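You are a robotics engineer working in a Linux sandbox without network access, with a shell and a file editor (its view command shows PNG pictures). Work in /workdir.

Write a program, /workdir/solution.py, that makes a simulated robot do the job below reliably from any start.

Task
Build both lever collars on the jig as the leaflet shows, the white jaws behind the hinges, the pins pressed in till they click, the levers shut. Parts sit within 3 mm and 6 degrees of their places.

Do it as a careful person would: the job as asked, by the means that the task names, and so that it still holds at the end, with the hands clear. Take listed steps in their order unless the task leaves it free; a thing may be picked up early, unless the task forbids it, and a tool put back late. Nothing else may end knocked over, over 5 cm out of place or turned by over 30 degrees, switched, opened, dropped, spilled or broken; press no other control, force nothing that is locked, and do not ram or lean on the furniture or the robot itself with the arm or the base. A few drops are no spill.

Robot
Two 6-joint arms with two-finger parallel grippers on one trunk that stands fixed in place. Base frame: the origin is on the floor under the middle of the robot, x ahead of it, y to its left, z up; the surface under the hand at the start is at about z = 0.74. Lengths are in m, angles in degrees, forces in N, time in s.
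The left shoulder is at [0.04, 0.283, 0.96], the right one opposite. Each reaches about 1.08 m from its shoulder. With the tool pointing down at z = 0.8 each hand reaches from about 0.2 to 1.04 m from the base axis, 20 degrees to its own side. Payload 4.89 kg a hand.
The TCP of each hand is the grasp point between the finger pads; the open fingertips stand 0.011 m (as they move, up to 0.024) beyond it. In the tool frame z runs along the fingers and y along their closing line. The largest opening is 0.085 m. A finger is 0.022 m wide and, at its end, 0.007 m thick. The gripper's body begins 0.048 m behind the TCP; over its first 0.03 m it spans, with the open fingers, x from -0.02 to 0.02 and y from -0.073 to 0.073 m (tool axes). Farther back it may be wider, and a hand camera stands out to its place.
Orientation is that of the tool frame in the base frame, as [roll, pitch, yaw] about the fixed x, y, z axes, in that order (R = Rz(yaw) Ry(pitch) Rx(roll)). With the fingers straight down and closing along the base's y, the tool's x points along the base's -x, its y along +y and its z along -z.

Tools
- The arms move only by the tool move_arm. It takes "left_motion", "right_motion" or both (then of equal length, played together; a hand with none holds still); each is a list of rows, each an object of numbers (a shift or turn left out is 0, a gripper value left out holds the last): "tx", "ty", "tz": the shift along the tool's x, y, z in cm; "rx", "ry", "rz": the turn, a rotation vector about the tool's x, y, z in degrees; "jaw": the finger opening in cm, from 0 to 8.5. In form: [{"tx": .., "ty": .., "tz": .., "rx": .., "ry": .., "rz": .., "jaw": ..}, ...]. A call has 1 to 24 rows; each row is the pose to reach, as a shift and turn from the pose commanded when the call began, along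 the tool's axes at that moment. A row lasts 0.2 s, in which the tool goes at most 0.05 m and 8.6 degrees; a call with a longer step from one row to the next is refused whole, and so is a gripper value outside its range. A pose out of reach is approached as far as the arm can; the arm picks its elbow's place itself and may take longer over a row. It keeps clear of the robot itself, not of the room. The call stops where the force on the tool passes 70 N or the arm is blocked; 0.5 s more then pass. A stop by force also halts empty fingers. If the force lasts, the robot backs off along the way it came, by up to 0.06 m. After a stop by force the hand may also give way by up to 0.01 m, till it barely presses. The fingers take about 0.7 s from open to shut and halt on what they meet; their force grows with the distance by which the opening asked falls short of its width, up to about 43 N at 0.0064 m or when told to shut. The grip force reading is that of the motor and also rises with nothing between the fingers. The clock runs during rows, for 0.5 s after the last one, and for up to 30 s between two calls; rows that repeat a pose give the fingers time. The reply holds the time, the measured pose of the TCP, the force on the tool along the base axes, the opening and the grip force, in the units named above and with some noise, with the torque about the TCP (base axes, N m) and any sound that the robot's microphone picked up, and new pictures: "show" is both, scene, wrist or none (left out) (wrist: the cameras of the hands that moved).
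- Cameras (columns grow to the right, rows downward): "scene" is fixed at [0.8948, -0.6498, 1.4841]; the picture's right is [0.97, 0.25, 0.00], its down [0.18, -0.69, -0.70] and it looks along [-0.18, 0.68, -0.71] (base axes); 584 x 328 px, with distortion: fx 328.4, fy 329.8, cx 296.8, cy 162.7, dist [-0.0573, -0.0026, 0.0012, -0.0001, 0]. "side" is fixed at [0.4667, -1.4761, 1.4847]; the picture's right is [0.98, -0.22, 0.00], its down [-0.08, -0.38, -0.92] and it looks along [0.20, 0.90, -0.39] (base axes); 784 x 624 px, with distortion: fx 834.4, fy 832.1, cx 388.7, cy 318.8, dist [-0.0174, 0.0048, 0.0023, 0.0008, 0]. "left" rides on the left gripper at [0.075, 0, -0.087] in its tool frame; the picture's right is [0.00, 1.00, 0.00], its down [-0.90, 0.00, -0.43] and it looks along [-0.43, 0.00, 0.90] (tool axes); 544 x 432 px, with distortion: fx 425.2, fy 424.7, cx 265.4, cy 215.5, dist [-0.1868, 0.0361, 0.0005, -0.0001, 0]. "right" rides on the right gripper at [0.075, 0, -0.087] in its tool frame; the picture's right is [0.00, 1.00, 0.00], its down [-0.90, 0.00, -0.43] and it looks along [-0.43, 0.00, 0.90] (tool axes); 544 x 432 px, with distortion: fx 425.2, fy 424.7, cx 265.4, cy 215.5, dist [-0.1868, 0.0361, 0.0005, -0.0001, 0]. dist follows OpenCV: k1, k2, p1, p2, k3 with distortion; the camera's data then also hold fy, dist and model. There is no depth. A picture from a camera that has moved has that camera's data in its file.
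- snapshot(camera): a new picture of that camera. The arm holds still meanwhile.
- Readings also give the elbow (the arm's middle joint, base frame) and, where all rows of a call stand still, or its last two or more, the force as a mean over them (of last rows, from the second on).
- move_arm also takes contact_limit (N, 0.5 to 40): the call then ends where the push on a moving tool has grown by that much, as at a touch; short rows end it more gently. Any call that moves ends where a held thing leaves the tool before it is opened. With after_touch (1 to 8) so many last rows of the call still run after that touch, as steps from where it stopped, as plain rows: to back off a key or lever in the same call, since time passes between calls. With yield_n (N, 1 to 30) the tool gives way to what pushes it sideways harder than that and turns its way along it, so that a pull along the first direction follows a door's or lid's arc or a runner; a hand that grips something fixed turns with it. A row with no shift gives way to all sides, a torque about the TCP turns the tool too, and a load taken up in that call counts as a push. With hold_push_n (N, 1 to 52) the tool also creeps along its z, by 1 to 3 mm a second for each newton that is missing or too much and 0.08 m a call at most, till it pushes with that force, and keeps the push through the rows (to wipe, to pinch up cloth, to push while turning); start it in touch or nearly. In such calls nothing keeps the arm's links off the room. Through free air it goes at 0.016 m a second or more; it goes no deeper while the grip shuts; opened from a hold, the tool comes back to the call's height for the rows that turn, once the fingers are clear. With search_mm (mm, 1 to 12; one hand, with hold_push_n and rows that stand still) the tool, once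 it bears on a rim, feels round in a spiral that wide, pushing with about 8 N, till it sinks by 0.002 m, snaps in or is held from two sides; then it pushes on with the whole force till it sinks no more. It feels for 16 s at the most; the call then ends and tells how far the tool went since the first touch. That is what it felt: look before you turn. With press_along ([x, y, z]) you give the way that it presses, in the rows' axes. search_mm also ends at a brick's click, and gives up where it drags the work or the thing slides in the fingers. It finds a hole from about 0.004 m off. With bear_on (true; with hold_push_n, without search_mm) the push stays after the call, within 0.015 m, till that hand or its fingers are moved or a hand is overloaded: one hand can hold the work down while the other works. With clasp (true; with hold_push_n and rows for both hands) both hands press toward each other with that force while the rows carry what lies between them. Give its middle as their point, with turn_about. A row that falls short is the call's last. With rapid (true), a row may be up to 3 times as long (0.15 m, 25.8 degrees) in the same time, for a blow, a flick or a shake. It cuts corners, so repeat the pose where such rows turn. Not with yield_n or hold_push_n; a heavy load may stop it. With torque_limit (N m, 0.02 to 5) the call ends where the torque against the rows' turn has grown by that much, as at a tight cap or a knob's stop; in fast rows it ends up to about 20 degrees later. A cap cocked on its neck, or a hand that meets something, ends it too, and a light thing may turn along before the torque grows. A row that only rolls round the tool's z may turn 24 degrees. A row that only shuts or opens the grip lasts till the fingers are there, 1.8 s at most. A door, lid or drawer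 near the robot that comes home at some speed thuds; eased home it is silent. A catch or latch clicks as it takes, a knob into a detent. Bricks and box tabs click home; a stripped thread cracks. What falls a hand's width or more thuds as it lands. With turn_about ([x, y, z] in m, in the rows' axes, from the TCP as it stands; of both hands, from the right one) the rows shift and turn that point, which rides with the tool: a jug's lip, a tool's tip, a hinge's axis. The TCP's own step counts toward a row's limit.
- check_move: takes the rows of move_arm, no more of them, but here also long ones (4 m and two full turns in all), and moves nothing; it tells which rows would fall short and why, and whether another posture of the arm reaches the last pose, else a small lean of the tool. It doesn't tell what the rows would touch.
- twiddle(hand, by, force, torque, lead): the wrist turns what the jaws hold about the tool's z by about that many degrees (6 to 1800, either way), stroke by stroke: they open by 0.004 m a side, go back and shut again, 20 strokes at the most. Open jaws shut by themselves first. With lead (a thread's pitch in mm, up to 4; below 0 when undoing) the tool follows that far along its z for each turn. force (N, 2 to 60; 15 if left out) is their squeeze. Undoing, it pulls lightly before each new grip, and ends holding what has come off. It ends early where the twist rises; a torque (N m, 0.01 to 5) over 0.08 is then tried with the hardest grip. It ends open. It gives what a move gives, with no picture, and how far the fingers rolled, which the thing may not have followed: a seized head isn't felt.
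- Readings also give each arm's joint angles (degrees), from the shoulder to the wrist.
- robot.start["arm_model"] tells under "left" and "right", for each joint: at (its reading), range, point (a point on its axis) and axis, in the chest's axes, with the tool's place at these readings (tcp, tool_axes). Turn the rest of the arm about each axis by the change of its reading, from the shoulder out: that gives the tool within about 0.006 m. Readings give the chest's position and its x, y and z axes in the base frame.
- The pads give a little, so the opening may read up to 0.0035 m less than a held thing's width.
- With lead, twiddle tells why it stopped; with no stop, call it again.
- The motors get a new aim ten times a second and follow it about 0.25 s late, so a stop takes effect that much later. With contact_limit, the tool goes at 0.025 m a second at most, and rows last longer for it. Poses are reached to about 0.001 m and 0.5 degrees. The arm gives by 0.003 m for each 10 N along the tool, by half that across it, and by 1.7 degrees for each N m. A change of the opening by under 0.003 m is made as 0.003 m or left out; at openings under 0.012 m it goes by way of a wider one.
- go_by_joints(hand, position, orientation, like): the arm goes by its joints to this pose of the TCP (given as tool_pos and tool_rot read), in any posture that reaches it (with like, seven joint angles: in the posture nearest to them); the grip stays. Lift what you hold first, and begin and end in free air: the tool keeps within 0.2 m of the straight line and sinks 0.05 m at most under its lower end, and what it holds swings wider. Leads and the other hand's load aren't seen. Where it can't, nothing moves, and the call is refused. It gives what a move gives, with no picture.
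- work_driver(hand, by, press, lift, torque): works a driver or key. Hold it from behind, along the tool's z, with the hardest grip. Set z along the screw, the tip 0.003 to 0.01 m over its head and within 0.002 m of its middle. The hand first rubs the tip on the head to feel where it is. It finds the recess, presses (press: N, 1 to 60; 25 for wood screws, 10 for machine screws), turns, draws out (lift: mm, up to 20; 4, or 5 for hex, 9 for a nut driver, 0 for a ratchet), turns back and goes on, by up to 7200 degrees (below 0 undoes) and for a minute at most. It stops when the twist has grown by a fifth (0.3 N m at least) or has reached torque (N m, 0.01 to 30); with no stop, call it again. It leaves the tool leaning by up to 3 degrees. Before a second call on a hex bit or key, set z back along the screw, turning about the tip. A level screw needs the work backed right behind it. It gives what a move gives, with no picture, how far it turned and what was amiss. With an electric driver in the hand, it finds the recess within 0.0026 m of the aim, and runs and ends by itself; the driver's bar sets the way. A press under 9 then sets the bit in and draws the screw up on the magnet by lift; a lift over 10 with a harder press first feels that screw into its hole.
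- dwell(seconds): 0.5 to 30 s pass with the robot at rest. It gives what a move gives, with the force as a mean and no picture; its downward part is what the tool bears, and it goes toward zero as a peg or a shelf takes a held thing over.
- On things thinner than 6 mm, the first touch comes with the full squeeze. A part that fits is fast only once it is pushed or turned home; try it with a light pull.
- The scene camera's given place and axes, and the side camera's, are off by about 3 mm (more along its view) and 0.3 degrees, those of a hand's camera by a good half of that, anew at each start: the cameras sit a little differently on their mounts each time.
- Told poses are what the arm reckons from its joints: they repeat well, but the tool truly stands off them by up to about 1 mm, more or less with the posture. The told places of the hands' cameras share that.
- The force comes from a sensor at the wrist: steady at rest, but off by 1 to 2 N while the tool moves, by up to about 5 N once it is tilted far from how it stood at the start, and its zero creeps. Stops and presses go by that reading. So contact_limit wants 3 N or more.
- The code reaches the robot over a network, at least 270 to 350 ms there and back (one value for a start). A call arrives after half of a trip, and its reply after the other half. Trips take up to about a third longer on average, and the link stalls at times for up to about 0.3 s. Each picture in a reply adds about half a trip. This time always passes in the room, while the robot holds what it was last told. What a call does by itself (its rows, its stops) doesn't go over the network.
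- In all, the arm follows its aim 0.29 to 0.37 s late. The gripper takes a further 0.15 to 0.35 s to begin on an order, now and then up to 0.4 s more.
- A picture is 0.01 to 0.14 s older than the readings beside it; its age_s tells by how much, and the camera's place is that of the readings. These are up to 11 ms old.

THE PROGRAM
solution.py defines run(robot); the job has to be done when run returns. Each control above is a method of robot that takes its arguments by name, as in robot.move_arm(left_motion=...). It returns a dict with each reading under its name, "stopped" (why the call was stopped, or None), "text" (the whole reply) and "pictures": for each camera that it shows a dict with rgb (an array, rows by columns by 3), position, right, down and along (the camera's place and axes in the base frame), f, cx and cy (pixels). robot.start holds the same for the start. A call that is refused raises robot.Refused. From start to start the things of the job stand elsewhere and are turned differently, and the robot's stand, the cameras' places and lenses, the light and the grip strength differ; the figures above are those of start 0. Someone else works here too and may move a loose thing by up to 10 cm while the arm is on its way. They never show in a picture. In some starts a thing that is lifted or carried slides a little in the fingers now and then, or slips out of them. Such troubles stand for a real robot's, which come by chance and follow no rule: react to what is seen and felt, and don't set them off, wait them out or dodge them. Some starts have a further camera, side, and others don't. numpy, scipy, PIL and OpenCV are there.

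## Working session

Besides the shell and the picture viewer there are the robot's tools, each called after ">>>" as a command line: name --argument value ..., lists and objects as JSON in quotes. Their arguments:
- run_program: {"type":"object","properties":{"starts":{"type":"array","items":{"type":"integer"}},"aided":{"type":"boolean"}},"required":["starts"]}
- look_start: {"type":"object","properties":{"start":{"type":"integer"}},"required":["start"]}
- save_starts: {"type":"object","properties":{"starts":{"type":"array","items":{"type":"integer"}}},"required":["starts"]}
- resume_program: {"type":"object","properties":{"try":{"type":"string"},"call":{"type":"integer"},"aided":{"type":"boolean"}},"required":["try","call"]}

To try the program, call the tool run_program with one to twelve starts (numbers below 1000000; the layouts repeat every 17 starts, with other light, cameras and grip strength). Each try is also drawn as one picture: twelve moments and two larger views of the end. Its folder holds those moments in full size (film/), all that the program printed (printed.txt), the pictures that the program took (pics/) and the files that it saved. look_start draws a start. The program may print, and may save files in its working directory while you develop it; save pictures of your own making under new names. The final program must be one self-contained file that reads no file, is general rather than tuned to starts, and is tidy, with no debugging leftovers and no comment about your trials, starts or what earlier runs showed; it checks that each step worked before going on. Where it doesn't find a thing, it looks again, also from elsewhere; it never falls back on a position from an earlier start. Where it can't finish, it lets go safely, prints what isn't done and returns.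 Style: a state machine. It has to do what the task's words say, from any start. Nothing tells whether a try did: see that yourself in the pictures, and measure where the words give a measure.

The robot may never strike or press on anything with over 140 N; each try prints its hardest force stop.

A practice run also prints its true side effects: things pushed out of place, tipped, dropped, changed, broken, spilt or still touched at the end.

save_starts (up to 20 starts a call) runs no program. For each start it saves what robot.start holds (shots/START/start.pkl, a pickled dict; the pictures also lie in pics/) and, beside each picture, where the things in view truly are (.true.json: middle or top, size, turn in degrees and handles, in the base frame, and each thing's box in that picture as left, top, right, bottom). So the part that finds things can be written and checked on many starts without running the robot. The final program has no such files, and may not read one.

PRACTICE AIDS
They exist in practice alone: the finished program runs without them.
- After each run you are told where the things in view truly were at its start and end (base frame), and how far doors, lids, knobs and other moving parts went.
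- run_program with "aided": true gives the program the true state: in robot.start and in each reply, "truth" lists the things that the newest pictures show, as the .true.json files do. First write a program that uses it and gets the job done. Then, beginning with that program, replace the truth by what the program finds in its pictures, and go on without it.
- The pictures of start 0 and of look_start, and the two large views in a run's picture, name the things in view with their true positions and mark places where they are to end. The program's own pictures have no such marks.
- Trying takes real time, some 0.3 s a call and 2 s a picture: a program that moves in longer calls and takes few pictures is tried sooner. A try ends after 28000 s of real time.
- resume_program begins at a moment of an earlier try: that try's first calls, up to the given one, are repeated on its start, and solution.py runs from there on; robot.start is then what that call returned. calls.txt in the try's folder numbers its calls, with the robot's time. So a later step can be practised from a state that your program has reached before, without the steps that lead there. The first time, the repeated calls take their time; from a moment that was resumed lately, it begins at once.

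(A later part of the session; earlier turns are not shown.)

```bash
cd /workdir && cat src/a_geometry.py src/b_parts.py
```

```text
import itertools

import cv2
import numpy as np
from scipy import ndimage
from scipy.spatial.transform import Rotation

# ----------------------------------------------------------------------------
# Geometry.  Lengths are in mm, angles in degrees, poses are 4 x 4 matrices.
# ----------------------------------------------------------------------------

X, Y, Z = np.eye(3)


def unit(v):
    v = np.asarray(v, float)
    return v / np.maximum(np.linalg.norm(v, axis=-1, keepdims=True), 1e-12)


def cross(a, b):
    return np.array([a[1] * b[2] - a[2] * b[1], a[2] * b[0] - a[0] * b[2], a[0] * b[1] - a[1] * b[0]])


def pose(at=(0, 0, 0), axes=None):
    T = np.eye(4)
    T[:3, 3] = at
    if axes is not None:
        T[:3, :3] = axes
    return T


def shift(x=0.0, y=0.0, z=0.0):
    return pose((x, y, z))


def turn(axis, angle):
    return pose(axes=Rotation.from_rotvec(unit(axis) * angle, degrees=True).as_matrix())


def inv(T):
    return pose(-T[:3, :3].T @ T[:3, 3], T[:3, :3].T)


def apply(T, points):
    return np.asarray(points, float) @ T[:3, :3].T + T[:3, 3]


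def nudge(v):
    """The pose that shifts by v[:3] and turns by the rotation vector v[3:]."""
    return pose(v[:3], Rotation.from_rotvec(v[3:], degrees=True).as_matrix())


def difference(A, B):
    """The v for which A @ nudge(v) is B."""
    D = inv(A) @ B
    return np.r_[D[:3, 3], Rotation.from_matrix(D[:3, :3]).as_rotvec(degrees=True)]


def apart(A, B):
    """Distance and angle between two poses."""
    v = difference(A, B)
    return np.linalg.norm(v[:3]), np.linalg.norm(v[3:])


def angle_between(a, b):
    return np.degrees(np.arccos(np.clip(unit(a) @ unit(b), -1, 1)))


def heading(v):
    return np.degrees(np.arctan2(v[1], v[0]))


def plumb(T):
    """The pose without its tilt."""
    return pose(T[:3, 3]) @ turn(Z, heading(T[:3, 0]))


def wrap(angle):
    return (angle + 180.0) % 360.0 - 180.0


def circle(radius, n=20, phase=0.0):
    a = np.radians(phase + np.arange(n) * 360.0 / n)
    return radius * np.c_[np.cos(a), np.sin(a)]


def octagon(apothem):
    return circle(apothem / np.cos(np.pi / 8), 8, -22.5)


def rectangle(x0, x1, y0, y1):
    return np.array([(x0, y0), (x1, y0), (x1, y1), (x0, y1)], float)


class Solid:
    """A convex prism or frustum between two heights, made of one stuff."""

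    def __init__(self, stuff, foot, z0, z1, top=None, smooth=False, place=None):
        foot = np.asarray(foot, float)
        top = foot if top is None else np.asarray(top, float)
        n = len(foot)
        i, j = np.arange(n), (np.arange(n) + 1) % n
        corners = np.r_[np.c_[foot, np.full(n, z0)], np.c_[top, np.full(n, z1)]]
        if place is not None:
            corners = apply(place, corners)
        sides = np.cross(corners[j] - corners[i], corners[n + i] - corners[i])
        cap = np.cross(corners[1] - corners[0], corners[2] - corners[1])
        normals = unit(np.r_[sides, [cap, cap]])
        on_face = corners[np.r_[i, 0, n]]
        normals *= np.sign(np.sum(normals * (on_face - corners.mean(0)), 1))[:, None]
        self.stuff, self.corners, self.normals = stuff, corners, normals
        self.offsets = np.sum(normals * on_face, 1)
        self.edges = np.r_[np.c_[i, j], np.c_[n + i, n + j], np.c_[j, n + j]]
        self.edge_faces = np.r_[np.c_[i, np.full(n, n)], np.c_[i, np.full(n, n + 1)], np.c_[i, j]]
        self.edge_smooth = np.r_[np.zeros(2 * n, bool), np.full(n, smooth)]


def cylinder(stuff, radius, z0, z1, top_radius=None, at=(0, 0), n=20):
    wider = 2 / (1 + np.cos(np.pi / n))
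    top = None if top_radius is None else circle(top_radius * wider, n) + at
    return Solid(stuff, circle(radius * wider, n) + at, z0, z1, top, smooth=True)


def bore(radius, at, z, side=1):
    """The rim of a hole in a face that looks up (side 1) or down (side -1)."""
    rim = np.c_[circle(radius * 1.006, 20) + at, np.full(20, z)]
    return rim, side * Z


class Shape:
    """A union of convex solids, with lines drawn on it, that can cast rays and list its edges."""

    def __init__(self, solids, lines=()):
        self.solids = solids
        width = max(len(s.normals) for s in solids)
        self.normals = np.array([np.resize(s.normals, (width, 3)) for s in solids])
        self.offsets = np.array([np.resize(s.offsets, width) for s in solids])
        self.stuffs = np.array([s.stuff for s in solids])
        self.corners = np.concatenate([s.corners for s in solids])
        self.middles = np.array([s.corners.mean(0) for s in solids])
        self.radii = np.array([np.linalg.norm(s.corners - s.corners.mean(0), axis=1).max() for s in solids])
        ends = [s.corners[s.edges] for s in solids]
        faces = [s.normals[s.edge_faces] for s in solids]
        smooth = [s.edge_smooth for s in solids]
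        solid_edges = sum(map(len, ends))
        for loop, normal in lines:
            ends.append(np.stack([loop, np.roll(loop, -1, 0)], 1))
            faces.append(np.tile(normal, (len(loop), 2, 1)))
            smooth.append(np.zeros(len(loop), bool))
        self.ends, self.faces, self.smooth = map(np.concatenate, (ends, faces, smooth))
        self.drawn = np.arange(len(self.ends)) >= solid_edges

    def cast(self, origin, rays):
        """For each unit ray: the distance to the first hit, the stuff there (0: none) and its normal."""
        depth, stuff, normal = np.full(len(rays), np.inf), np.zeros(len(rays), int), np.zeros((len(rays), 3))
        to_middle = self.middles - origin
        near = np.sum(to_middle ** 2, 1) - (rays @ to_middle.T) ** 2 < self.radii ** 2
        for k in np.flatnonzero(near.any(0)):
            rows = np.flatnonzero(near[:, k])
            slope = rays[rows] @ self.normals[k].T
            t = (self.offsets[k] - self.normals[k] @ origin) / np.where(np.abs(slope) < 1e-9, 1e-9, slope)
            entering = np.where(slope <= -1e-9, t, -np.inf)
            face = entering.argmax(1)
            enter, leave = entering.max(1), np.where(slope > -1e-9, t, np.inf).min(1)
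            hit = (enter < leave) & (enter > 0) & (enter < depth[rows])
            depth[rows[hit]], stuff[rows[hit]] = enter[hit], self.stuffs[k]
            normal[rows[hit]] = self.normals[k][face[hit]]
        return depth, stuff, normal

    def gap(self, points):
        """How far each point lies outside the shape at least (below 0: inside)."""
        return np.min([(points @ s.normals.T - s.offsets).max(1) for s in self.solids], 0)

    def skin(self, spacing):
        """Points on all edges and faces, about that far apart."""
        points = []
        for s in self.solids:
            n = len(s.corners) // 2
            for t in np.linspace(0, 1, int(np.linalg.norm(s.corners[n] - s.corners[0]) / spacing) + 2):
                loop = s.corners[:n] * (1 - t) + s.corners[n:] * t
                for a, b in zip(loop, np.roll(loop, -1, 0)):
                    points.append(np.linspace(a, b, int(np.linalg.norm(b - a) / spacing) + 1, endpoint=False))
        return np.concatenate(points)


class Thing:
    """A shape at a pose."""

    def __init__(self, shape, at):
        self.shape, self.at = shape, at

    def cast(self, origin, rays):
        depth, stuff, normal = self.shape.cast(apply(inv(self.at), origin), rays @ self.at[:3, :3])
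        return depth, stuff, normal @ self.at[:3, :3].T

    def gap(self, points):
        return self.shape.gap(apply(inv(self.at), points))


def cast(things, origin, rays):
    """The first hits of rays among several things: distance, stuff, normal, index of the thing."""
    depth, stuff = np.full(len(rays), np.inf), np.zeros(len(rays), int)
    normal, which = np.zeros((len(rays), 3)), np.full(len(rays), -1)
    for k, thing in enumerate(things):
        d, s, n = thing.cast(origin, rays)
        nearer = d < depth
        depth[nearer], stuff[nearer], normal[nearer], which[nearer] = d[nearer], s[nearer], n[nearer], k
    return depth, stuff, normal, which


# ----------------------------------------------------------------------------
# The shapes of the things of the job and of the gripper.
# ----------------------------------------------------------------------------

ORANGE, BLUE, WOOD, BLACK, WHITE, STEEL, PALE, FINGER = range(1, 9)
FEATURELESS = (STEEL, FINGER)

TABLE, BOARD_THICKNESS, JIG_THICKNESS, RIB_HEIGHT = 740.0, 12.0, 14.0, 5.0
RING_HEIGHT, LEDGE_HEIGHT, PAD_HEIGHT, LEVER_HEIGHT = 36.0, 5.0, 31.0, 25.0
PIN_LENGTH, HEAD_HEIGHT, HOLDER_HEIGHT = 44.0, 8.5, 29.5
HINGE = shift(46.5)                                      # in the ring's frame
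SLOTS = [turn(Z, a) @ shift(28.6, 0, LEDGE_HEIGHT) for a in (0, 180, 90, -90)]
BOSSES = [shift(8, y) @ turn(Z, 180) for y in (65, -50)]  # in the jig's frame
JIG_ON_BOARD = shift(-38, 0, JIG_THICKNESS)
WALL = 670.0                                             # to the left of the board's middle
GROUND_GAP = 0.7                                         # under the fingertips, in a low grip
RACKS, HOLDERS = (-86, -26), ((50, -200), (50, -270))    # in the board's frame
RACK_PLACES = [shift(x, -170 - 50 * k) for x in RACKS for k in range(4)]


def ring_shape(outer=37.5, thin=32.4, thick=25.8, foot=0.0, top=35.8, ledge=4.8, lug=9.5, end=54.5):
    def wall(a, b):
        return np.array([(a, -a), (b, -b), (b, b), (a, a)]) * (1, np.tan(np.pi / 8))
    solids = [Solid(ORANGE, wall(thick if k % 2 else thin, outer), foot, top, place=turn(Z, 45 * k)) for k in range(8)]
    solids += [Solid(ORANGE, wall(thick, thin), foot, ledge, place=turn(Z, 90 * k)) for k in range(4)]
    solids += [Solid(ORANGE, rectangle(outer, end, -lug, lug), z0, z1) for z0, z1 in ((foot, 4.7), (31.1, top))]
    return Shape(solids, [bore(3.3, HINGE[:2, 3], z) for z in (4.7, top)])


def lever_shape(foot=0.5, top=24.4, radius=7.4):
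    outer = [(5.1, 5), (2, 20.9), (-21.9, 41.8), (-33, 56.6)]
    inner = [(-2.7, 5), (-5.4, 17.9), (-26.7, 37.7), (-36.9, 53.9)]
    arm = [Solid(BLACK, [outer[k], outer[k + 1], inner[k + 1], inner[k]], foot, top) for k in range(3)]
    return Shape([cylinder(BLACK, radius, foot, top)] + arm, [bore(3.3, (0, 0), top), bore(3.3, (0, 0), foot, -1)])


def pad_shape(stuff, half=3.4, back=12.4, front=9.3, foot=0.5, top=30.5):
    return Shape([Solid(stuff, [(-half, -front), (half, -back), (half, back), (-half, front)], foot, top)])


def pin_shape(radius=2.55, head=5.9, point=1.4, taper=2.0, neck=PIN_LENGTH - HEAD_HEIGHT, top=PIN_LENGTH):
    return Shape([cylinder(STEEL, point, 0, taper, radius), cylinder(STEEL, radius, taper, neck),
                  cylinder(STEEL, head, neck, top)])


def jig_shape(boss=24.6, top=RIB_HEIGHT - 0.5, face=-0.9, x=62.5, y=120.0):
    rib = [(52.2, 16.6), (52.2, 23.4), (27.1, 45.8), (18.7, 37.3), (38.9, 16.6)]
    return Shape([Solid(BLUE, rectangle(-x, x, -y, y), -JIG_THICKNESS, face)]
                 + [Solid(STEEL, foot, face, top, place=place) for place in BOSSES for foot in (octagon(boss), rib)])


def board_shape(gap=4.7, rail=9.4, height=12.0, near=-145.0, far=-345.0):
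    rails = [Solid(WOOD, rectangle(x + s * gap, x + s * rail, far, near), 0, height) for x in RACKS for s in (-1, 1)]
    holders = [cylinder(WOOD, 9, 0, HOLDER_HEIGHT, at=at) for at in HOLDERS]
    return Shape([Solid(PALE, rectangle(-140, 140, -360, 360), -BOARD_THICKNESS, 0)] + rails + holders,
                 [bore(3.3, at, HOLDER_HEIGHT) for at in HOLDERS])


def fingertip(opening):
    """How far the fingertips stand beyond the TCP."""
    return np.sqrt(57.5 ** 2 - (opening / 2 - 5.5) ** 2) - 33


def finger_shape(opening):
    """The two finger pads as the camera sees them, in the tool's frame."""
    h, t = opening / 2, fingertip(opening) - 0.8
    corner = circle(4.9, 12)[:4] + (6.1, t - 4.9)
    profile = np.r_[[(11, t - 36)], corner, corner[::-1] * (-1, 1), [(-11, t - 36)]]
    return Shape([Solid(FINGER, profile, s * (h + 0.2), s * (h + 6.8), place=turn(X, 90)) for s in (1, -1)])


def gripper_boxes(opening):
    """Boxes (low and high corner) that hold the gripper, in the tool's frame.  The first two are the pads."""
    h, t = opening / 2, fingertip(opening)
    finger = [((-11, h, t - 38), (11, h + 7, t)),
              ((-9, h + 7, t - 38), (9, h + 13.5, t - 6)),
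              ((-20, h, t - 60), (20, h + 31, t - 38)),
              ((-20, min(h, 8), t - 72), (20, min(h + 46, 73), min(t - 54, -44 if h > 8 else 0)))]
    return np.array(mirrored(finger) + [((-20, -73, -110), (20, 73, -46)), ((-38, -44, -170), (38, 44, -60)),
                                        ((38, -23, -125), (106, 23, -76))], float)


def mirrored(boxes):
    """The boxes of one finger, each followed by that of the other."""
    return [np.sort(np.array(box) * (1, side, 1), 0) for box in boxes for side in (1, -1)]


def box_shape(stuff, boxes):
    return Shape([Solid(stuff, rectangle(a[0], b[0], a[1], b[1]), a[2], b[2]) for a, b in boxes])


def spread_over(low, high, counts):
    """A grid of points in a box."""
    return np.array(list(itertools.product(*map(np.linspace, low, high, counts))))


def box_skin(boxes, spacing, edges_only=False):
    """Points on the faces, or only the edges, of boxes."""
    points = []
    for low, high in boxes:
        grid = spread_over(low, high, np.ceil((high - low) / spacing).astype(int) + 1)
        points.append(grid[(np.isclose(grid, low) | np.isclose(grid, high)).sum(1) > edges_only])
    return np.concatenate(points)


class Gripper:
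    """Points on the gripper for all openings from `narrow` to `wide`: dense on the fingers, sparse on the rest."""

    def __init__(self, narrow, wide):
        both = np.stack([gripper_boxes(narrow), gripper_boxes(wide)])
        swept = np.stack([both[:, :, 0].min(0), both[:, :, 1].max(0)], 1)
        self.fingers, self.body = box_skin(swept[:4], 4.0, edges_only=True), box_skin(swept[4:], 15.0)


def carried(poses, points):
    """The points at each of many poses."""
    poses = np.asarray(poses, np.float32)
    return np.asarray(points, np.float32) @ poses[..., :3, :3].swapaxes(-1, -2) + poses[..., None, :3, 3]


class Grip:
    """One way to take a part between the fingers.

    `contacts` are the points on which the pads may bear, `closing` is the line along which they close.
    The fingers come from `toward`, tilted about that line, reach `depths` beyond the contacts' middle and
    stand `slides` beside it.  An `exact` grip is good enough to fit the part with; in it the camera should
    have a free view of the part's origin.
    """

    def __init__(self, shape, contacts, closing, tilts, depths, slides=(0,), toward=-Z, slack=10.0, exact=False):
        self.contacts, self.closing, self.exact, self.skin = contacts, unit(closing), exact, shape.skin(4.0)
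        along = contacts @ self.closing
        self.width = np.ptp(along)
        self.opening = min(self.width + slack, 85.0)
        self.gripper = Gripper(self.width, self.opening)
        self.middle = contacts.mean(0) + self.closing * (along.min() + self.width / 2 - along.mean())
        self.far_side = along > self.middle @ self.closing
        tools = []
        for tilt, side, depth, slide in itertools.product(tilts, (1, -1), depths, slides):
            ahead, across = turn(self.closing, tilt)[:3, :3] @ toward, side * self.closing
            tools.append(pose(self.middle, np.c_[cross(across, ahead), across, ahead])
                         @ shift(slide, 0, depth - fingertip(self.width)))
        self.nominal = np.array(tools)

    def lifted(self, at, rise):
        """The grasps from above on a part at this pose that must be raised to clear the ground, raised so."""
        up = at[2, :3] - self.closing * (self.closing @ at[2, :3])
        tools = self.nominal[(self.nominal[:, :3, 2] @ at[2, :3] < -0.3) & (up @ up > 0.8)]
        lift = rise(carried(at @ tools, self.gripper.fingers)) + GROUND_GAP
        tools[:, :3, 3] += lift[:, None] * up / max(up @ up, 0.8)
        return tools[lift > 0]

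    def rated(self, tools):
        """Those of the tool poses (in the part's frame) that hold the part and don't run into it, and a cost for each."""
        back = np.linalg.inv(tools)
        x, _, z = np.moveaxis(carried(back, self.contacts), -1, 0)
        within = np.minimum(11 - np.abs(x), fingertip(self.width) - z)
        sides = [within[:, side] for side in (self.far_side, ~self.far_side)]
        hold = np.minimum(*[np.clip(side / 3, 0, 1).mean(1) for side in sides])
        good = np.flatnonzero(np.minimum(*[side.max(1) for side in sides]) > 1.7)
        points = carried(back[good], self.skin)
        for low, high in gripper_boxes(self.width + 2.4):
            free = ~((points > low) & (points < high)).all(-1).any(-1)
            good, points = good[free], points[free]
        blind = self.exact & (back[:, 0, 3] < -25) & (self.width < 30)
        costs = 4 * (1 - hold) + 0.03 * np.abs(x.mean(1)) + 0.02 * z.mean(1) + 6 * blind
        return tools[good], costs[good]


class Kind:
    """A sort of part.

    `downs` are its directions that point down where it rests on a level top, the likely ones first;
    `alike` are the turns that map it onto itself, `rivals` those that nearly do.
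    """

    def __init__(self, name, shape, downs=(-Z,), grips=(), alike=(), rivals=(), likely=None):
        self.name, self.shape, self.stuff, self.grips = name, shape, shape.stuffs[0], grips
        self.alike, self.rivals, self.likely = [np.eye(4), *alike], rivals, likely or len(downs)
        self.downs, self.skin = unit(downs), shape.skin(4.0)
        self.middle = (shape.corners.min(0) + shape.corners.max(0)) / 2
        self.radius = np.linalg.norm(shape.corners - self.middle, axis=1).max()
        self.rests = [self.laid(np.eye(4), down) for down in self.downs]
        self.rests = [shift(*-apply(rest, self.middle)[:2]) @ rest for rest in self.rests]

    def laid(self, at, down, level=0.0):
        """The pose nearest to `at` in which the part rests on that level with `down` downward."""
        now = unit(at[:3, :3] @ down)
        axis = cross(now, -Z) if abs(now[2]) < 1 - 1e-9 else X
        middle = apply(at, self.middle)
        at = pose(middle) @ turn(axis, angle_between(now, -Z)) @ pose(-middle) @ at
        return shift(z=level - apply(at, self.shape.corners)[:, 2].min()) @ at


def flat(angle):
    """The level direction at that heading."""
    return turn(Z, angle)[:3, 0]


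def ring_kind():
    shape = ring_shape()
    faces = spread_over((-37.5, -6, 18), (37.5, 6, 30), (2, 3, 4))
    tilts = [*range(-40, 41, 10), *range(-135, -49, 15), *range(60, 136, 15)]
    grips = [Grip(shape, apply(turn(Z, a), faces), flat(a), tilts, (12, 8), exact=True) for a in (45, 90, 135)]
    return Kind("ring", shape, [-Z] + [flat(a) for a in range(90, 271, 45)], grips,
                rivals=[turn(Z, a) for a in range(45, 360, 45)], likely=1)


def lever_kind():
    shape = lever_shape()
    tail, arm = shift(-24.3, 39.7) @ turn(Z, 124.5), shift(-1.7, 19.4) @ turn(Z, 138)
    around = range(-180, 180, 15)
    grips = [Grip(shape, apply(tail, spread_over((3, -3, 12), (17, 3, 23), (4, 2, 4))), tail[:3, 1],
                  range(-40, 41, 10), (9, 6, 3), (0, -3, 3), slack=7, exact=True),
             Grip(shape, apply(arm, spread_over((8, -3.5, 10), (22, 3.5, 22), (4, 2, 4))), arm[:3, 1],
                  range(-30, 31, 15), (9, 5)),
             Grip(shape, apply(arm, spread_over((2, -2, 0), (16, 2, 25), (4, 3, 2))), Z,
                  around, (6,), (0, -6, 6), toward=arm[:3, 1])]
    for angle in (118, 130, 134):
        ends = [-7.5 * flat(angle)[:2], (-33, 56.6), (-36.9, 53.9)]
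        grips.append(Grip(shape, np.array([(*end, z) for end in ends for z in np.linspace(5, 20, 11)]), flat(angle),
                          around, (8,), (0, -5, 5), slack=12))
    return Kind("lever", shape, [-Z, flat(-152), flat(44.5), Z], grips, likely=3)


def pad_kind(name, stuff):
    shape = pad_shape(stuff)
    centre = shift(z=PAD_HEIGHT / 2)
    grips = [Grip(shape, spread_over((-3.3, -7, 19), (3.3, 7, 29), (2, 3, 5)), X,
                  range(-40, 41, 10), (8.5, 6, 3.5), slack=9, exact=True),
             Grip(shape, spread_over((-3, -12.3, 9), (3, 12.3, 22), (3, 2, 6)), Y,
                  range(-165, 166, 15), (6, 0), (0, -4, 4, -8, 8)),
             Grip(shape, spread_over((-3, -7, 0), (3, 7, PAD_HEIGHT), (3, 3, 2)), Z, (0, 180), (5,), toward=X)]
    return Kind(name, shape, [-Z, X, -X], grips, alike=[centre @ turn(X, 180) @ inv(centre)], rivals=[turn(Z, 180)])


def pin_kind():
    shape = pin_shape()
    grips = [Grip(shape, spread_over((0, -6, 36), (0, 6, 43.5), (1, 2, 6)), -Y,
                  (0, 10, 20, 30, 38, 46, 54, 62, 84), (9,), (0, -3, 3, -6, 6, -9, 9), slack=8, exact=True),
             Grip(shape, spread_over((0, -2.8, 3), (0, 2.8, 33), (1, 2, 11)), -Y,
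                  (70, 84, 98, 112), (6,), range(-20, 21, 4), slack=8)]
    down, centre = (0.995, 0, -0.1), shift(z=PIN_LENGTH / 2)
    return Kind("pin", shape, [down, Z], grips, alike=[turn(Z, a) for a in range(15, 360, 15)],
                rivals=[centre @ turn(down, 180) @ inv(centre)], likely=1)


JIG, BOARD = Kind("jig", jig_shape()), Kind("board", board_shape())
RING, LEVER, PIN = ring_kind(), lever_kind(), pin_kind()
PAD, JAW = pad_kind("pad", BLACK), pad_kind("jaw", WHITE)
```

```bash
cd /workdir && cat src/c_vision.py src/d_arm.py src/e_world.py
```

```text
# ----------------------------------------------------------------------------
# Vision: the known shapes are fitted to the edges in the pictures.
# ----------------------------------------------------------------------------

class View:
    """One picture with its camera."""

    def __init__(self, picture):
        axes = np.array([picture["right"], picture["down"], picture["along"]], float).T
        self.at = pose(1000 * np.array(picture["position"], float), Rotation.from_matrix(axes).as_matrix())
        self.focal = np.array([picture["f"], picture.get("fy", picture["f"])], float)
        self.centre = np.array([picture["cx"], picture["cy"]], float)
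        self.dist = np.array(picture.get("dist", np.zeros(5)), float)
        self.rgb = np.asarray(picture["rgb"], np.float32)
        self.size = np.array(self.rgb.shape[1::-1])
        self.tool, self.opening, self.hiding, self._tints = None, None, [], {}
        colours = self.rgb[::4, ::4].reshape(-1, 3)
        light = colours.mean(1)
        grey = ((np.ptp(colours, axis=1) < 0.25 * light) & (light > np.percentile(light, 30))
                & (2 * colours[:, 1] - colours[:, 0] - colours[:, 2] < 0.1 * light))
        white = np.median(colours[grey], 0) if grey.mean() > 0.02 else np.full(3, 160.0)
        self.balanced = cv2.GaussianBlur(self.rgb, (0, 0), 0.8) / white * (white.mean() / np.clip(white.mean(), 120, 200))

    def _bend(self, p):
        k1, k2, p1, p2, k3 = self.dist
        x, y = p[..., 0], p[..., 1]
        r2 = np.minimum(x * x + y * y, 1.5)
        grow = 1 + r2 * (k1 + r2 * (k2 + r2 * k3))
        return np.stack([x * grow + 2 * p1 * x * y + p2 * (r2 + 2 * x * x),
                         y * grow + 2 * p2 * x * y + p1 * (r2 + 2 * y * y)], -1)

    def project(self, points, at=None):
        local = apply(inv(self.at if at is None else at), points)
        return self._bend(local[..., :2] / np.maximum(local[..., 2:], 1.0)) * self.focal + self.centre

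    def rays(self, pixels, at=None):
        bent = (np.asarray(pixels, float) - self.centre) / self.focal
        p = bent.copy()
        for _ in range(10):
            p += bent - self._bend(p)
        return unit(np.concatenate([p, np.ones_like(p[..., :1])], -1)) @ (self.at if at is None else at)[:3, :3].T

    def on_level(self, pixels, z):
        """Where the pixels' rays meet the level z."""
        rays = self.rays(pixels)
        return self.at[:3, 3] + rays * ((z - self.at[2, 3]) / np.minimum(rays[..., 2:], -1e-3))

    def inside(self, pixels, margin=2):
        return np.all((pixels >= margin) & (pixels <= self.size - 1 - margin), -1)

    def tint(self, stuff):
        """A picture that is high where the colour is that of the stuff and low on its surroundings."""
        if stuff not in self._tints:
            self._tints[stuff] = TINTS[stuff](cv2.GaussianBlur(self.rgb, (0, 0), 0.7)).astype(np.float32)
        return self._tints[stuff]

    def likeness(self, stuff):
        """A picture that is 1 where the colour could be that of the stuff and 0 where it can't."""
        red, green, blue = np.moveaxis(self.balanced, -1, 0)
        light, most = self.balanced.mean(-1), self.balanced.max(-1) + 0.1
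        if stuff == ORANGE:
            return ramp((red - green) / most, 0.23, 0.33)
        if stuff == BLUE:
            return ramp((blue - red) / most, 0.2, 0.3) * ramp((blue - green) / most, 0.08, 0.16)
        tinge = np.abs(red - blue) / (most + 0.15 * (stuff == BLACK))
        plain = ramp(tinge, 0.3, 0.2) * ramp((green - (red + blue) / 2) / most, 0.09, 0.05)
        if stuff == BLACK:
            return plain * ramp(light, 0.5, 0.33)
        return plain * ramp(light, *((0.3, 0.45) if stuff == WHITE else (0.1, 0.2)))

    def like(self, stuff, pixels):
        """How like the stuff these pixels look."""
        x, y = np.round(pixels).astype(int).T
        return self.likeness(stuff)[y, x]

    def cover(self, things, stuffs=None):
        """A picture that is 1 where these things' solids of these stuffs lie."""
        mask = np.zeros(self.rgb.shape[:2], np.uint8)
        for thing in things:
            for solid in thing.shape.solids:
                if stuffs is None or solid.stuff in stuffs:
                    points = apply(thing.at, np.r_[solid.corners, solid.corners[solid.edges].mean(1)])
                    if ((points - self.at[:3, 3]) @ self.at[:3, 2]).min() > 5:
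                        hull = cv2.convexHull(np.round(self.project(points) * 4).astype(np.int32))
                        cv2.fillConvexPoly(mask, hull, 1, shift=2)
        return mask

    def wireframe(self, things):
        """A picture that is 1 on all edges of these things."""
        mask = np.zeros(self.rgb.shape[:2], np.uint8)
        for thing in things:
            lines = apply(thing.at, np.linspace(thing.shape.ends[:, 0], thing.shape.ends[:, 1], 12, axis=1))
            cv2.polylines(mask, list(np.round(self.project(lines)).astype(np.int32)), False, 1)
        return mask


def ramp(value, zero, one):
    return np.clip((value - zero) / (one - zero), 0, 1).astype(np.float32)


def sample(image, pixels):
    flat = np.asarray(pixels, np.float32).reshape(-1, pixels.shape[-2], 2)
    values = cv2.remap(image, flat[..., 0], flat[..., 1], cv2.INTER_CUBIC, borderMode=cv2.BORDER_REPLICATE)
    return values.reshape(pixels.shape[:-1] + image.shape[2:])


def lightness(rgb):
    return np.log(rgb.mean(-1) + 12)


TINTS = {
    ORANGE: lambda c: 2.0 * (c[..., 0] - np.maximum(c[..., 1], c[..., 2])) / (c[..., 0] + 15),
    BLUE: lambda c: 2.0 * (c[..., 2] - c[..., 0]) / (c[..., 2] + 15),
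    WOOD: lambda c: 2.0 * (c[..., 0] - c[..., 2]) / (c[..., 0] + 15),
    BLACK: lambda c: -lightness(c),
    FINGER: lambda c: -lightness(c),
}


class Edges:
    """Points on those edges of one thing that a view should show."""

    def __init__(self, view, camera, thing, others, spacing=4.0):
        shape, eye = thing.shape, camera[:3, 3]
        facing = np.einsum("efk,ek->ef", shape.faces, apply(inv(thing.at), eye) - shape.ends.mean(1)) > 0
        shown = np.flatnonzero(np.where(shape.smooth, facing[:, 0] != facing[:, 1], facing.any(1)))
        tips = view.project(apply(thing.at, shape.ends[shown]), camera)
        share = np.minimum(np.linalg.norm(tips[:, 1] - tips[:, 0], axis=1) / spacing, 80)
        count = np.diff(np.floor(np.r_[0, np.cumsum(share)] + 0.5)).astype(int)
        self.edge = np.repeat(shown, count)
        self.part = (np.arange(count.sum()) - np.repeat(np.cumsum(count) - count, count) + 0.5) / np.repeat(count, count)
        points = self.points(thing)
        pixels = view.project(points, camera)
        along = unit(shape.ends[self.edge, 1] - shape.ends[self.edge, 0]) @ thing.at[:3, :3].T
        along = unit(view.project(points + 0.1 * along, camera) - pixels)
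        across = along[:, ::-1] * (1, -1)
        distance = np.linalg.norm(points - eye, axis=1)
        rays = np.r_[unit(points - eye), view.rays(pixels - 0.7 * across, camera), view.rays(pixels + 0.7 * across, camera)]
        depth, stuff, normal, which = (a.reshape((3, len(points)) + a.shape[1:])
                                       for a in cast([thing] + list(others), eye, rays))
        with np.errstate(invalid="ignore"):
            step = ~(np.abs(depth[1] - depth[2]) < 2.5 + distance / 100)
        crease = (np.sum(normal[1] * normal[2], 1) < 0.9) | (stuff[1] != stuff[2])
        flip = np.where(which[1] == which[2], depth[2] < depth[1], which[2] == 0)
        across[flip] *= -1
        own, beyond = np.where(flip, stuff[2], stuff[1]), np.where(flip, stuff[1], stuff[2])
        outline = (which[1] == 0) != (which[2] == 0)
        veiled = ((which[1:] > 0) & (depth[1:] < distance - 1)).any(0)
        keep = (view.inside(pixels, 4) & ((points - eye) @ camera[:3, 2] > 20) & (depth[0] > distance - 0.15) & ~veiled
                & (which[1:] == 0).any(0) & (step | crease | outline | shape.drawn[self.edge])
                & ~((own == beyond) & np.isin(own, FEATURELESS) & ~shape.drawn[self.edge]))
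        self.edge, self.part, self.pixels, self.across = self.edge[keep], self.part[keep], pixels[keep], across[keep]
        self.own, self.beyond, self.outline = own[keep], beyond[keep], outline[keep]

    def points(self, thing):
        a, b = thing.shape.ends[self.edge, 0], thing.shape.ends[self.edge, 1]
        return apply(thing.at, a + (b - a) * self.part[:, None])

    def measure(self, view, reach):
        """Looks across each point for the edge in the picture: sets `found` (pixels) and `trust` (0 to 1)."""
        self.found, self.trust = self.pixels.copy(), np.zeros(len(self.pixels))
        if not len(self.pixels):
            return
        steps = np.arange(-reach - 1.5, reach + 1.6, 0.5)
        lines = self.pixels[:, None] + steps[:, None] * self.across[:, None]
        along = self.across[:, None, ::-1] * (1, -1)
        colour = sum(sample(view.rgb, lines + k * along) for k in (-1.2, 0, 1.2)) / 3
        slope = ndimage.gaussian_filter1d(colour, 1.3, axis=1, order=1, mode="nearest") * 2
        strength = np.sqrt(np.mean(slope ** 2, -1))
        merit = strength / (colour.mean(-1) + 30) * 8
        right_way = np.zeros_like(merit)
        for stuff in TINTS:
            for sign, here, there in ((-1, self.own, self.beyond), (1, self.beyond, self.own)):
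                rows = (here == stuff) & (there != stuff)
                if rows.any():
                    tint = sum(sample(view.tint(stuff), lines[rows] + k * along[rows]) for k in (-1.2, 1.2)) / 2
                    change = sign * ndimage.gaussian_filter1d(tint, 2.0, axis=1, order=1, mode="nearest") * 2
                    right_way[rows] = np.maximum(right_way[rows], np.clip(change / 0.05, 0.02, 1.0))
        merit *= np.where(right_way > 0, right_way, 1.0)
        peak = np.zeros_like(strength, bool)
        peak[:, 3:-3] = (strength[:, 3:-3] >= strength[:, 2:-4]) & (strength[:, 3:-3] > strength[:, 4:-2])
        score = peak * np.tanh(merit / 1.5) * np.exp(-0.5 * (steps / (0.8 * reach)) ** 2)
        rows, best = np.arange(len(score)), np.clip(score.argmax(1), 1, len(steps) - 2)
        before, top, after = (strength[rows, best + k] for k in (-1, 0, 1))
        offset = steps[best] + 0.25 * np.clip((before - after) / np.minimum(before - 2 * top + after, -1e-6), -1, 1)
        self.found = self.pixels + offset[:, None] * self.across
        self.trust = peak[rows, best] * np.clip((merit[rows, best] - 0.08) / 0.35, 0, 1) * np.clip(top / 2.5 - 0.3, 0, 1)


class Fit:
    """Finds the numbers v for which scenes(v) best explains the edges in the pictures.

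    scenes(v) lists (view, camera pose, things to fit, other things that may hide them).
    `spread` is how far each number is expected to lie from 0.
    """

    def __init__(self, scenes, spread, reaches=(6, 4, 2.5, 2), start=None, spacing=4.0):
        spread = np.asarray(spread, float)
        self.v = np.zeros(len(spread)) if start is None else np.array(start, float)
        self.scenes, self.doubt = scenes, spread
        for reach in reaches:
            self.edges = []
            for k, (view, camera, things, others) in enumerate(scenes(self.v)):
                for n, thing in enumerate(things):
                    edges = Edges(view, camera, thing, things[:n] + things[n + 1:] + list(others), spacing)
                    edges.measure(view, reach)
                    self.edges.append((k, n, edges))
            self.trust = np.concatenate([e.trust for _, _, e in self.edges])
            self.outline = np.concatenate([e.outline for _, _, e in self.edges])
            self.misses = self._misses(self.v)
            slopes = np.array([(self._misses(self.v + d) - self.misses) / 0.01 for d in 0.01 * np.eye(len(spread))]).T
            move = np.zeros(len(spread))
            for width in np.geomspace(reach, max(0.2 * reach, 0.5), 8):
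                left = self.misses + slopes @ move
                weight = self.trust / (1 + (left / width) ** 2) ** 2 / 0.6 ** 2
                self.information = slopes.T @ (slopes * weight[:, None]) + np.diag(spread ** -2.0)
                move -= np.linalg.solve(self.information, slopes.T @ (weight * left) + (self.v + move) / spread ** 2)
            self.v = self.v + move
            self.misses = self._misses(self.v)
        self.doubt = np.sqrt(np.diag(np.linalg.inv(self.information)))
        self.agree = self.trust * np.exp(-0.5 * (self.misses / 0.8) ** 2)
        self.count = len(self.agree)
        self.score = float(self.agree.sum() / max(self.count, 15))

    def _misses(self, v):
        scenes = self.scenes(v)
        return np.concatenate([np.sum((scenes[k][0].project(e.points(scenes[k][2][n]), scenes[k][1]) - e.found) * e.across, 1)
                               for k, n, e in self.edges])


# ----------------------------------------------------------------------------
# The arms.
# ----------------------------------------------------------------------------

DOWN = np.diag([-1.0, 1.0, -1.0, 1.0])
CAMERA = shift(75, 0, -87) @ turn(Y, -25.5) @ turn(Z, 90)    # a hand camera in its tool's frame


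def upright(at, yaw=0.0):
    """The tool pose with the fingers straight down; at yaw 0 the camera is on the robot's side."""
    return pose(at) @ turn(Z, yaw) @ DOWN


def lean_and_yaw(T):
    """A tool's orientation as a lean (rotation vector) that follows a yaw of the upright tool."""
    lean = unit(np.cross(-Z, T[:3, 2])) * angle_between(-Z, T[:3, 2])
    return lean, heading((nudge(np.r_[0, 0, 0, -lean]) @ T @ DOWN)[:3, 0])


class Trouble(Exception):
    """A step did not go as planned."""


class Link:
    """The line to the robot; keeps the latest readings."""

    def __init__(self, robot):
        self.robot, self.readings = robot, dict(robot.start)

    def call(self, control, **arguments):
        reply = getattr(self.robot, control)(**arguments)
        self.readings.update(reply)
        return reply


class Posture:
    """How an arm stands with its tool at a pose, or at each of many."""

    def __init__(self, hand, T):
        along = T[..., :3, 2]
        wrist = T[..., :3, 3] - 242 * along
        x, y, _ = np.moveaxis(wrist - hand.shoulder, -1, 0)
        azimuth = np.arctan2(y, x) - np.arcsin(hand.offset / np.maximum(np.hypot(x, y), 200))
        across = np.stack([-np.sin(azimuth), np.cos(azimuth), 0 * azimuth], -1)
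        link = unit(np.cross(along, across))
        knuckle = wrist - 100 * link
        self.joints = np.stack([wrist, knuckle, knuckle - hand.offset * across], -2)
        self.roll = np.degrees(np.arctan2(-np.sum(T[..., :3, 1] * link, -1), -np.sum(T[..., :3, 0] * link, -1)))
        stretch = np.linalg.norm(self.joints[..., 2, :] - hand.shoulder, axis=-1)
        bend = np.degrees(np.arccos(np.minimum(np.abs(np.sum(along * across, -1)), 1)))
        beyond = np.maximum(-hand.side * wrist[..., 1], -hand.side * T[..., 1, 3])
        possible = (330 < stretch) & (stretch < 809) & (np.abs(self.roll) < 168) & (bend > 14) & (beyond < 300)
        effort = (np.maximum(stretch - 775, 0) / 15 + np.maximum(np.abs(self.roll) - 140, 0) / 20
                  + np.maximum(35 - bend, 0) / 15 + np.maximum(beyond - 120, 0) / 50)
        self.strain = np.where(possible, effort, np.inf)    # 0 in an easy posture, infinite beyond the arm's limits


class Hand:
    """One arm with its gripper and camera."""

    def __init__(self, link, name):
        self.link, self.name, self.side = link, name, 1 if name == "left" else -1
        model = link.readings["arm_model"][name]
        points = 1000 * (np.array(model["point"]) + link.readings["chest position"])
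        self.shoulder, self.offset = points[0], (points[-1] - points[0]) @ model["axis"][1]
        self.mount, self.parked = np.zeros(6), False
        self.aim, self.variance = self.tool, 1.0

    def _reading(self, key):
        return np.array(self.link.readings[f"{self.name}_{key}"], float)

    @property
    def tool(self):
        return pose(1000 * self._reading("tool_pos"),
                    Rotation.from_euler("xyz", self._reading("tool_rot"), degrees=True).as_matrix())

    at = tool    # what a held part rides on

    @property
    def force(self):
        return self._reading("ft_force")

    @property
    def opening(self):
        return 1000 * float(self._reading("grip_width"))

    def between(self, A, B, step=40.0, swing=7.5):
        """The poses on the way from A to B; the wrist never passes the end of its range."""
        (lean_a, yaw_a), (lean_b, yaw_b) = lean_and_yaw(A), lean_and_yaw(B)
        spin = wrap(yaw_b - yaw_a)
        spin += 360 * np.round((Posture(self, B).roll - Posture(self, A).roll - spin) / 360)
        n = int(max(1, np.ceil(np.linalg.norm(B[:3, 3] - A[:3, 3]) / step),
                    np.ceil((abs(spin) + np.linalg.norm(lean_b - lean_a)) / swing)))
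        return [nudge(np.r_[A[:3, 3] * (1 - t) + B[:3, 3] * t, lean_a * (1 - t) + lean_b * t])
                @ turn(Z, yaw_a + spin * t) @ DOWN for t in np.arange(1, n + 1) / n]

    def play(self, poses, jaw=None, **options):
        """One call through these poses.  Keeps track of the pose that the arm has been told to hold."""
        rows = [dict(zip(("tx", "ty", "tz", "rx", "ry", "rz"), map(float, difference(self.aim, T) / (10, 10, 10, 1, 1, 1))))
                for T in poses]
        if jaw is not None:
            rows = [dict(row, jaw=float(np.clip(jaw, 0, 85)) / 10) for row in rows]
        reply = self.link.call("move_arm", **{self.name + "_motion": rows}, **options)
        way, off = max(apart(self.aim, T)[0] for T in poses), difference(poses[-1], self.tool)
        if reply["stopped"] or np.abs(off).max() > 1.5:
            self.aim, self.variance = self.tool, 0.3
        elif way > 2:
            self.variance += (0.002 * way) ** 2 + 0.003
            gain = self.variance / (self.variance + 0.07)
            self.aim, self.variance = poses[-1] @ nudge(off * np.repeat((gain, 0.4), 3)), self.variance * (1 - gain)
        else:
            self.aim = poses[-1]
        return reply

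    def move(self, *goals, jaw=None, step=40.0, swing=7.5, **options):
        """Goes through the goals.  Tells why it was stopped, if it was."""
        path = []
        for start, goal in zip((self.aim,) + goals, goals):
            path += self.between(start, goal, step, swing)
        for leg in np.array_split(path, np.ceil(len(path) / 21)):
            stopped = self.play(self.between(self.aim, leg[0], 48, 8.3) + list(leg[1:]), jaw, **options)["stopped"]
            if stopped:
                return stopped
        return None

    def grip(self, width):
        self.play([self.aim], width)
        return self.opening

    def view(self, picture):
        """A picture of this hand's camera, placed by the tool's reading."""
        view = View(picture)
        view.tool = pose(self.tool[:3, 3], (view.at @ inv(CAMERA))[:3, :3])
        view.opening, view.at = self.opening, view.tool @ CAMERA @ nudge(self.mount)
        view.hiding = [Thing(box_shape(FINGER, gripper_boxes(view.opening)[:8]), view.tool)]
        return view

    def look(self, jaw=None):
        return self.view(self.play([self.aim], jaw, show="wrist")["pictures"][self.name])


# ----------------------------------------------------------------------------
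# What is known of the work place.
# ----------------------------------------------------------------------------

class Part(Thing):
    """A thing of the job.  One that is fitted or held rides on its `base`."""

    def __init__(self, kind, at, known=True):
        self.kind, self.base, self.known, self.glimpsed = kind, None, known, False
        super().__init__(kind.shape, at)

    @property
    def at(self):
        return self.local if self.base is None else self.base.at @ self.local

    @at.setter
    def at(self, at):
        self.local = at if self.base is None else inv(self.base.at) @ at

    @property
    def middle(self):
        return apply(self.at, self.kind.middle)

    def ride(self, base):
        at, self.base = self.at, base
        self.at = at

    def lose(self, glimpsed=True):
        """Its place is to be found anew.  One that was `glimpsed` is likely to be close to its last pose."""
        self.known, self.glimpsed = False, glimpsed


class World:
    """The board, the jig and the parts."""

    def __init__(self, jig):
        self.jig, self.board, self.parts = Part(JIG, plumb(jig)), Part(BOARD, plumb(jig) @ inv(JIG_ON_BOARD)), []

    @property
    def table(self):
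        return self.board.at[2, 3] - BOARD_THICKNESS

    def things(self, *but):
        return [p for p in [self.board, self.jig] + self.parts if p.known and p not in but]

    def level(self, points):
        """The height of the table, the board or the jig under each point."""
        heights = np.full(len(points), self.table)
        for plate in (self.board, self.jig):
            within = np.abs(apply(inv(plate.at), points)[:, :2]) < plate.shape.solids[0].corners.max(0)[:2]
            heights[within.all(1) & plate.known] = plate.at[2, 3]
        return heights

    def in_work_area(self, point, margin=0.0):
        x, y, _ = apply(inv(self.board.at), point)
        return -172 - margin < x < 175 + margin and abs(y) < 520 + margin


class Relief:
    """The heights of all that stands about, on a grid of 1 mm."""

    def __init__(self, world, *but):
        centre = world.board.at[:2, 3]
        self.corner, self.wall, self._grown = centre - (500, 750), centre[1] + WALL, {}
        self.heights = np.full((900, 1500), world.table, np.float32)
        self.heights[665:] = world.table + 60 + 0.6 * np.arange(235)[:, None]    # the leaflet's stand and the tray
        solids = [apply(thing.at, solid.corners) for thing in world.things(*but) for solid in thing.shape.solids]
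        for corners in sorted(solids, key=lambda c: c[:, 2].max()):
            hull = cv2.convexHull(np.round((corners[:, 1::-1] - self.corner[::-1]) * 16).astype(np.int32))
            cv2.fillConvexPoly(self.heights, hull, float(corners[:, 2].max()), shift=4)

    def rise(self, points, margin=0):
        """How far the points must be raised to pass over all that is within the margin of them."""
        if margin not in self._grown:
            form = cv2.MORPH_ELLIPSE if margin < 12 else cv2.MORPH_RECT
            self._grown[margin] = cv2.dilate(self.heights, cv2.getStructuringElement(form, (2 * margin + 1,) * 2))
        i, j = (np.clip(points[..., k] - (self.corner[k] - 0.5), 0, n - 1).astype(np.int32)
                for k, n in enumerate(self.heights.shape))
        return (self._grown[margin][i, j] - points[..., 2]).max(-1)
```

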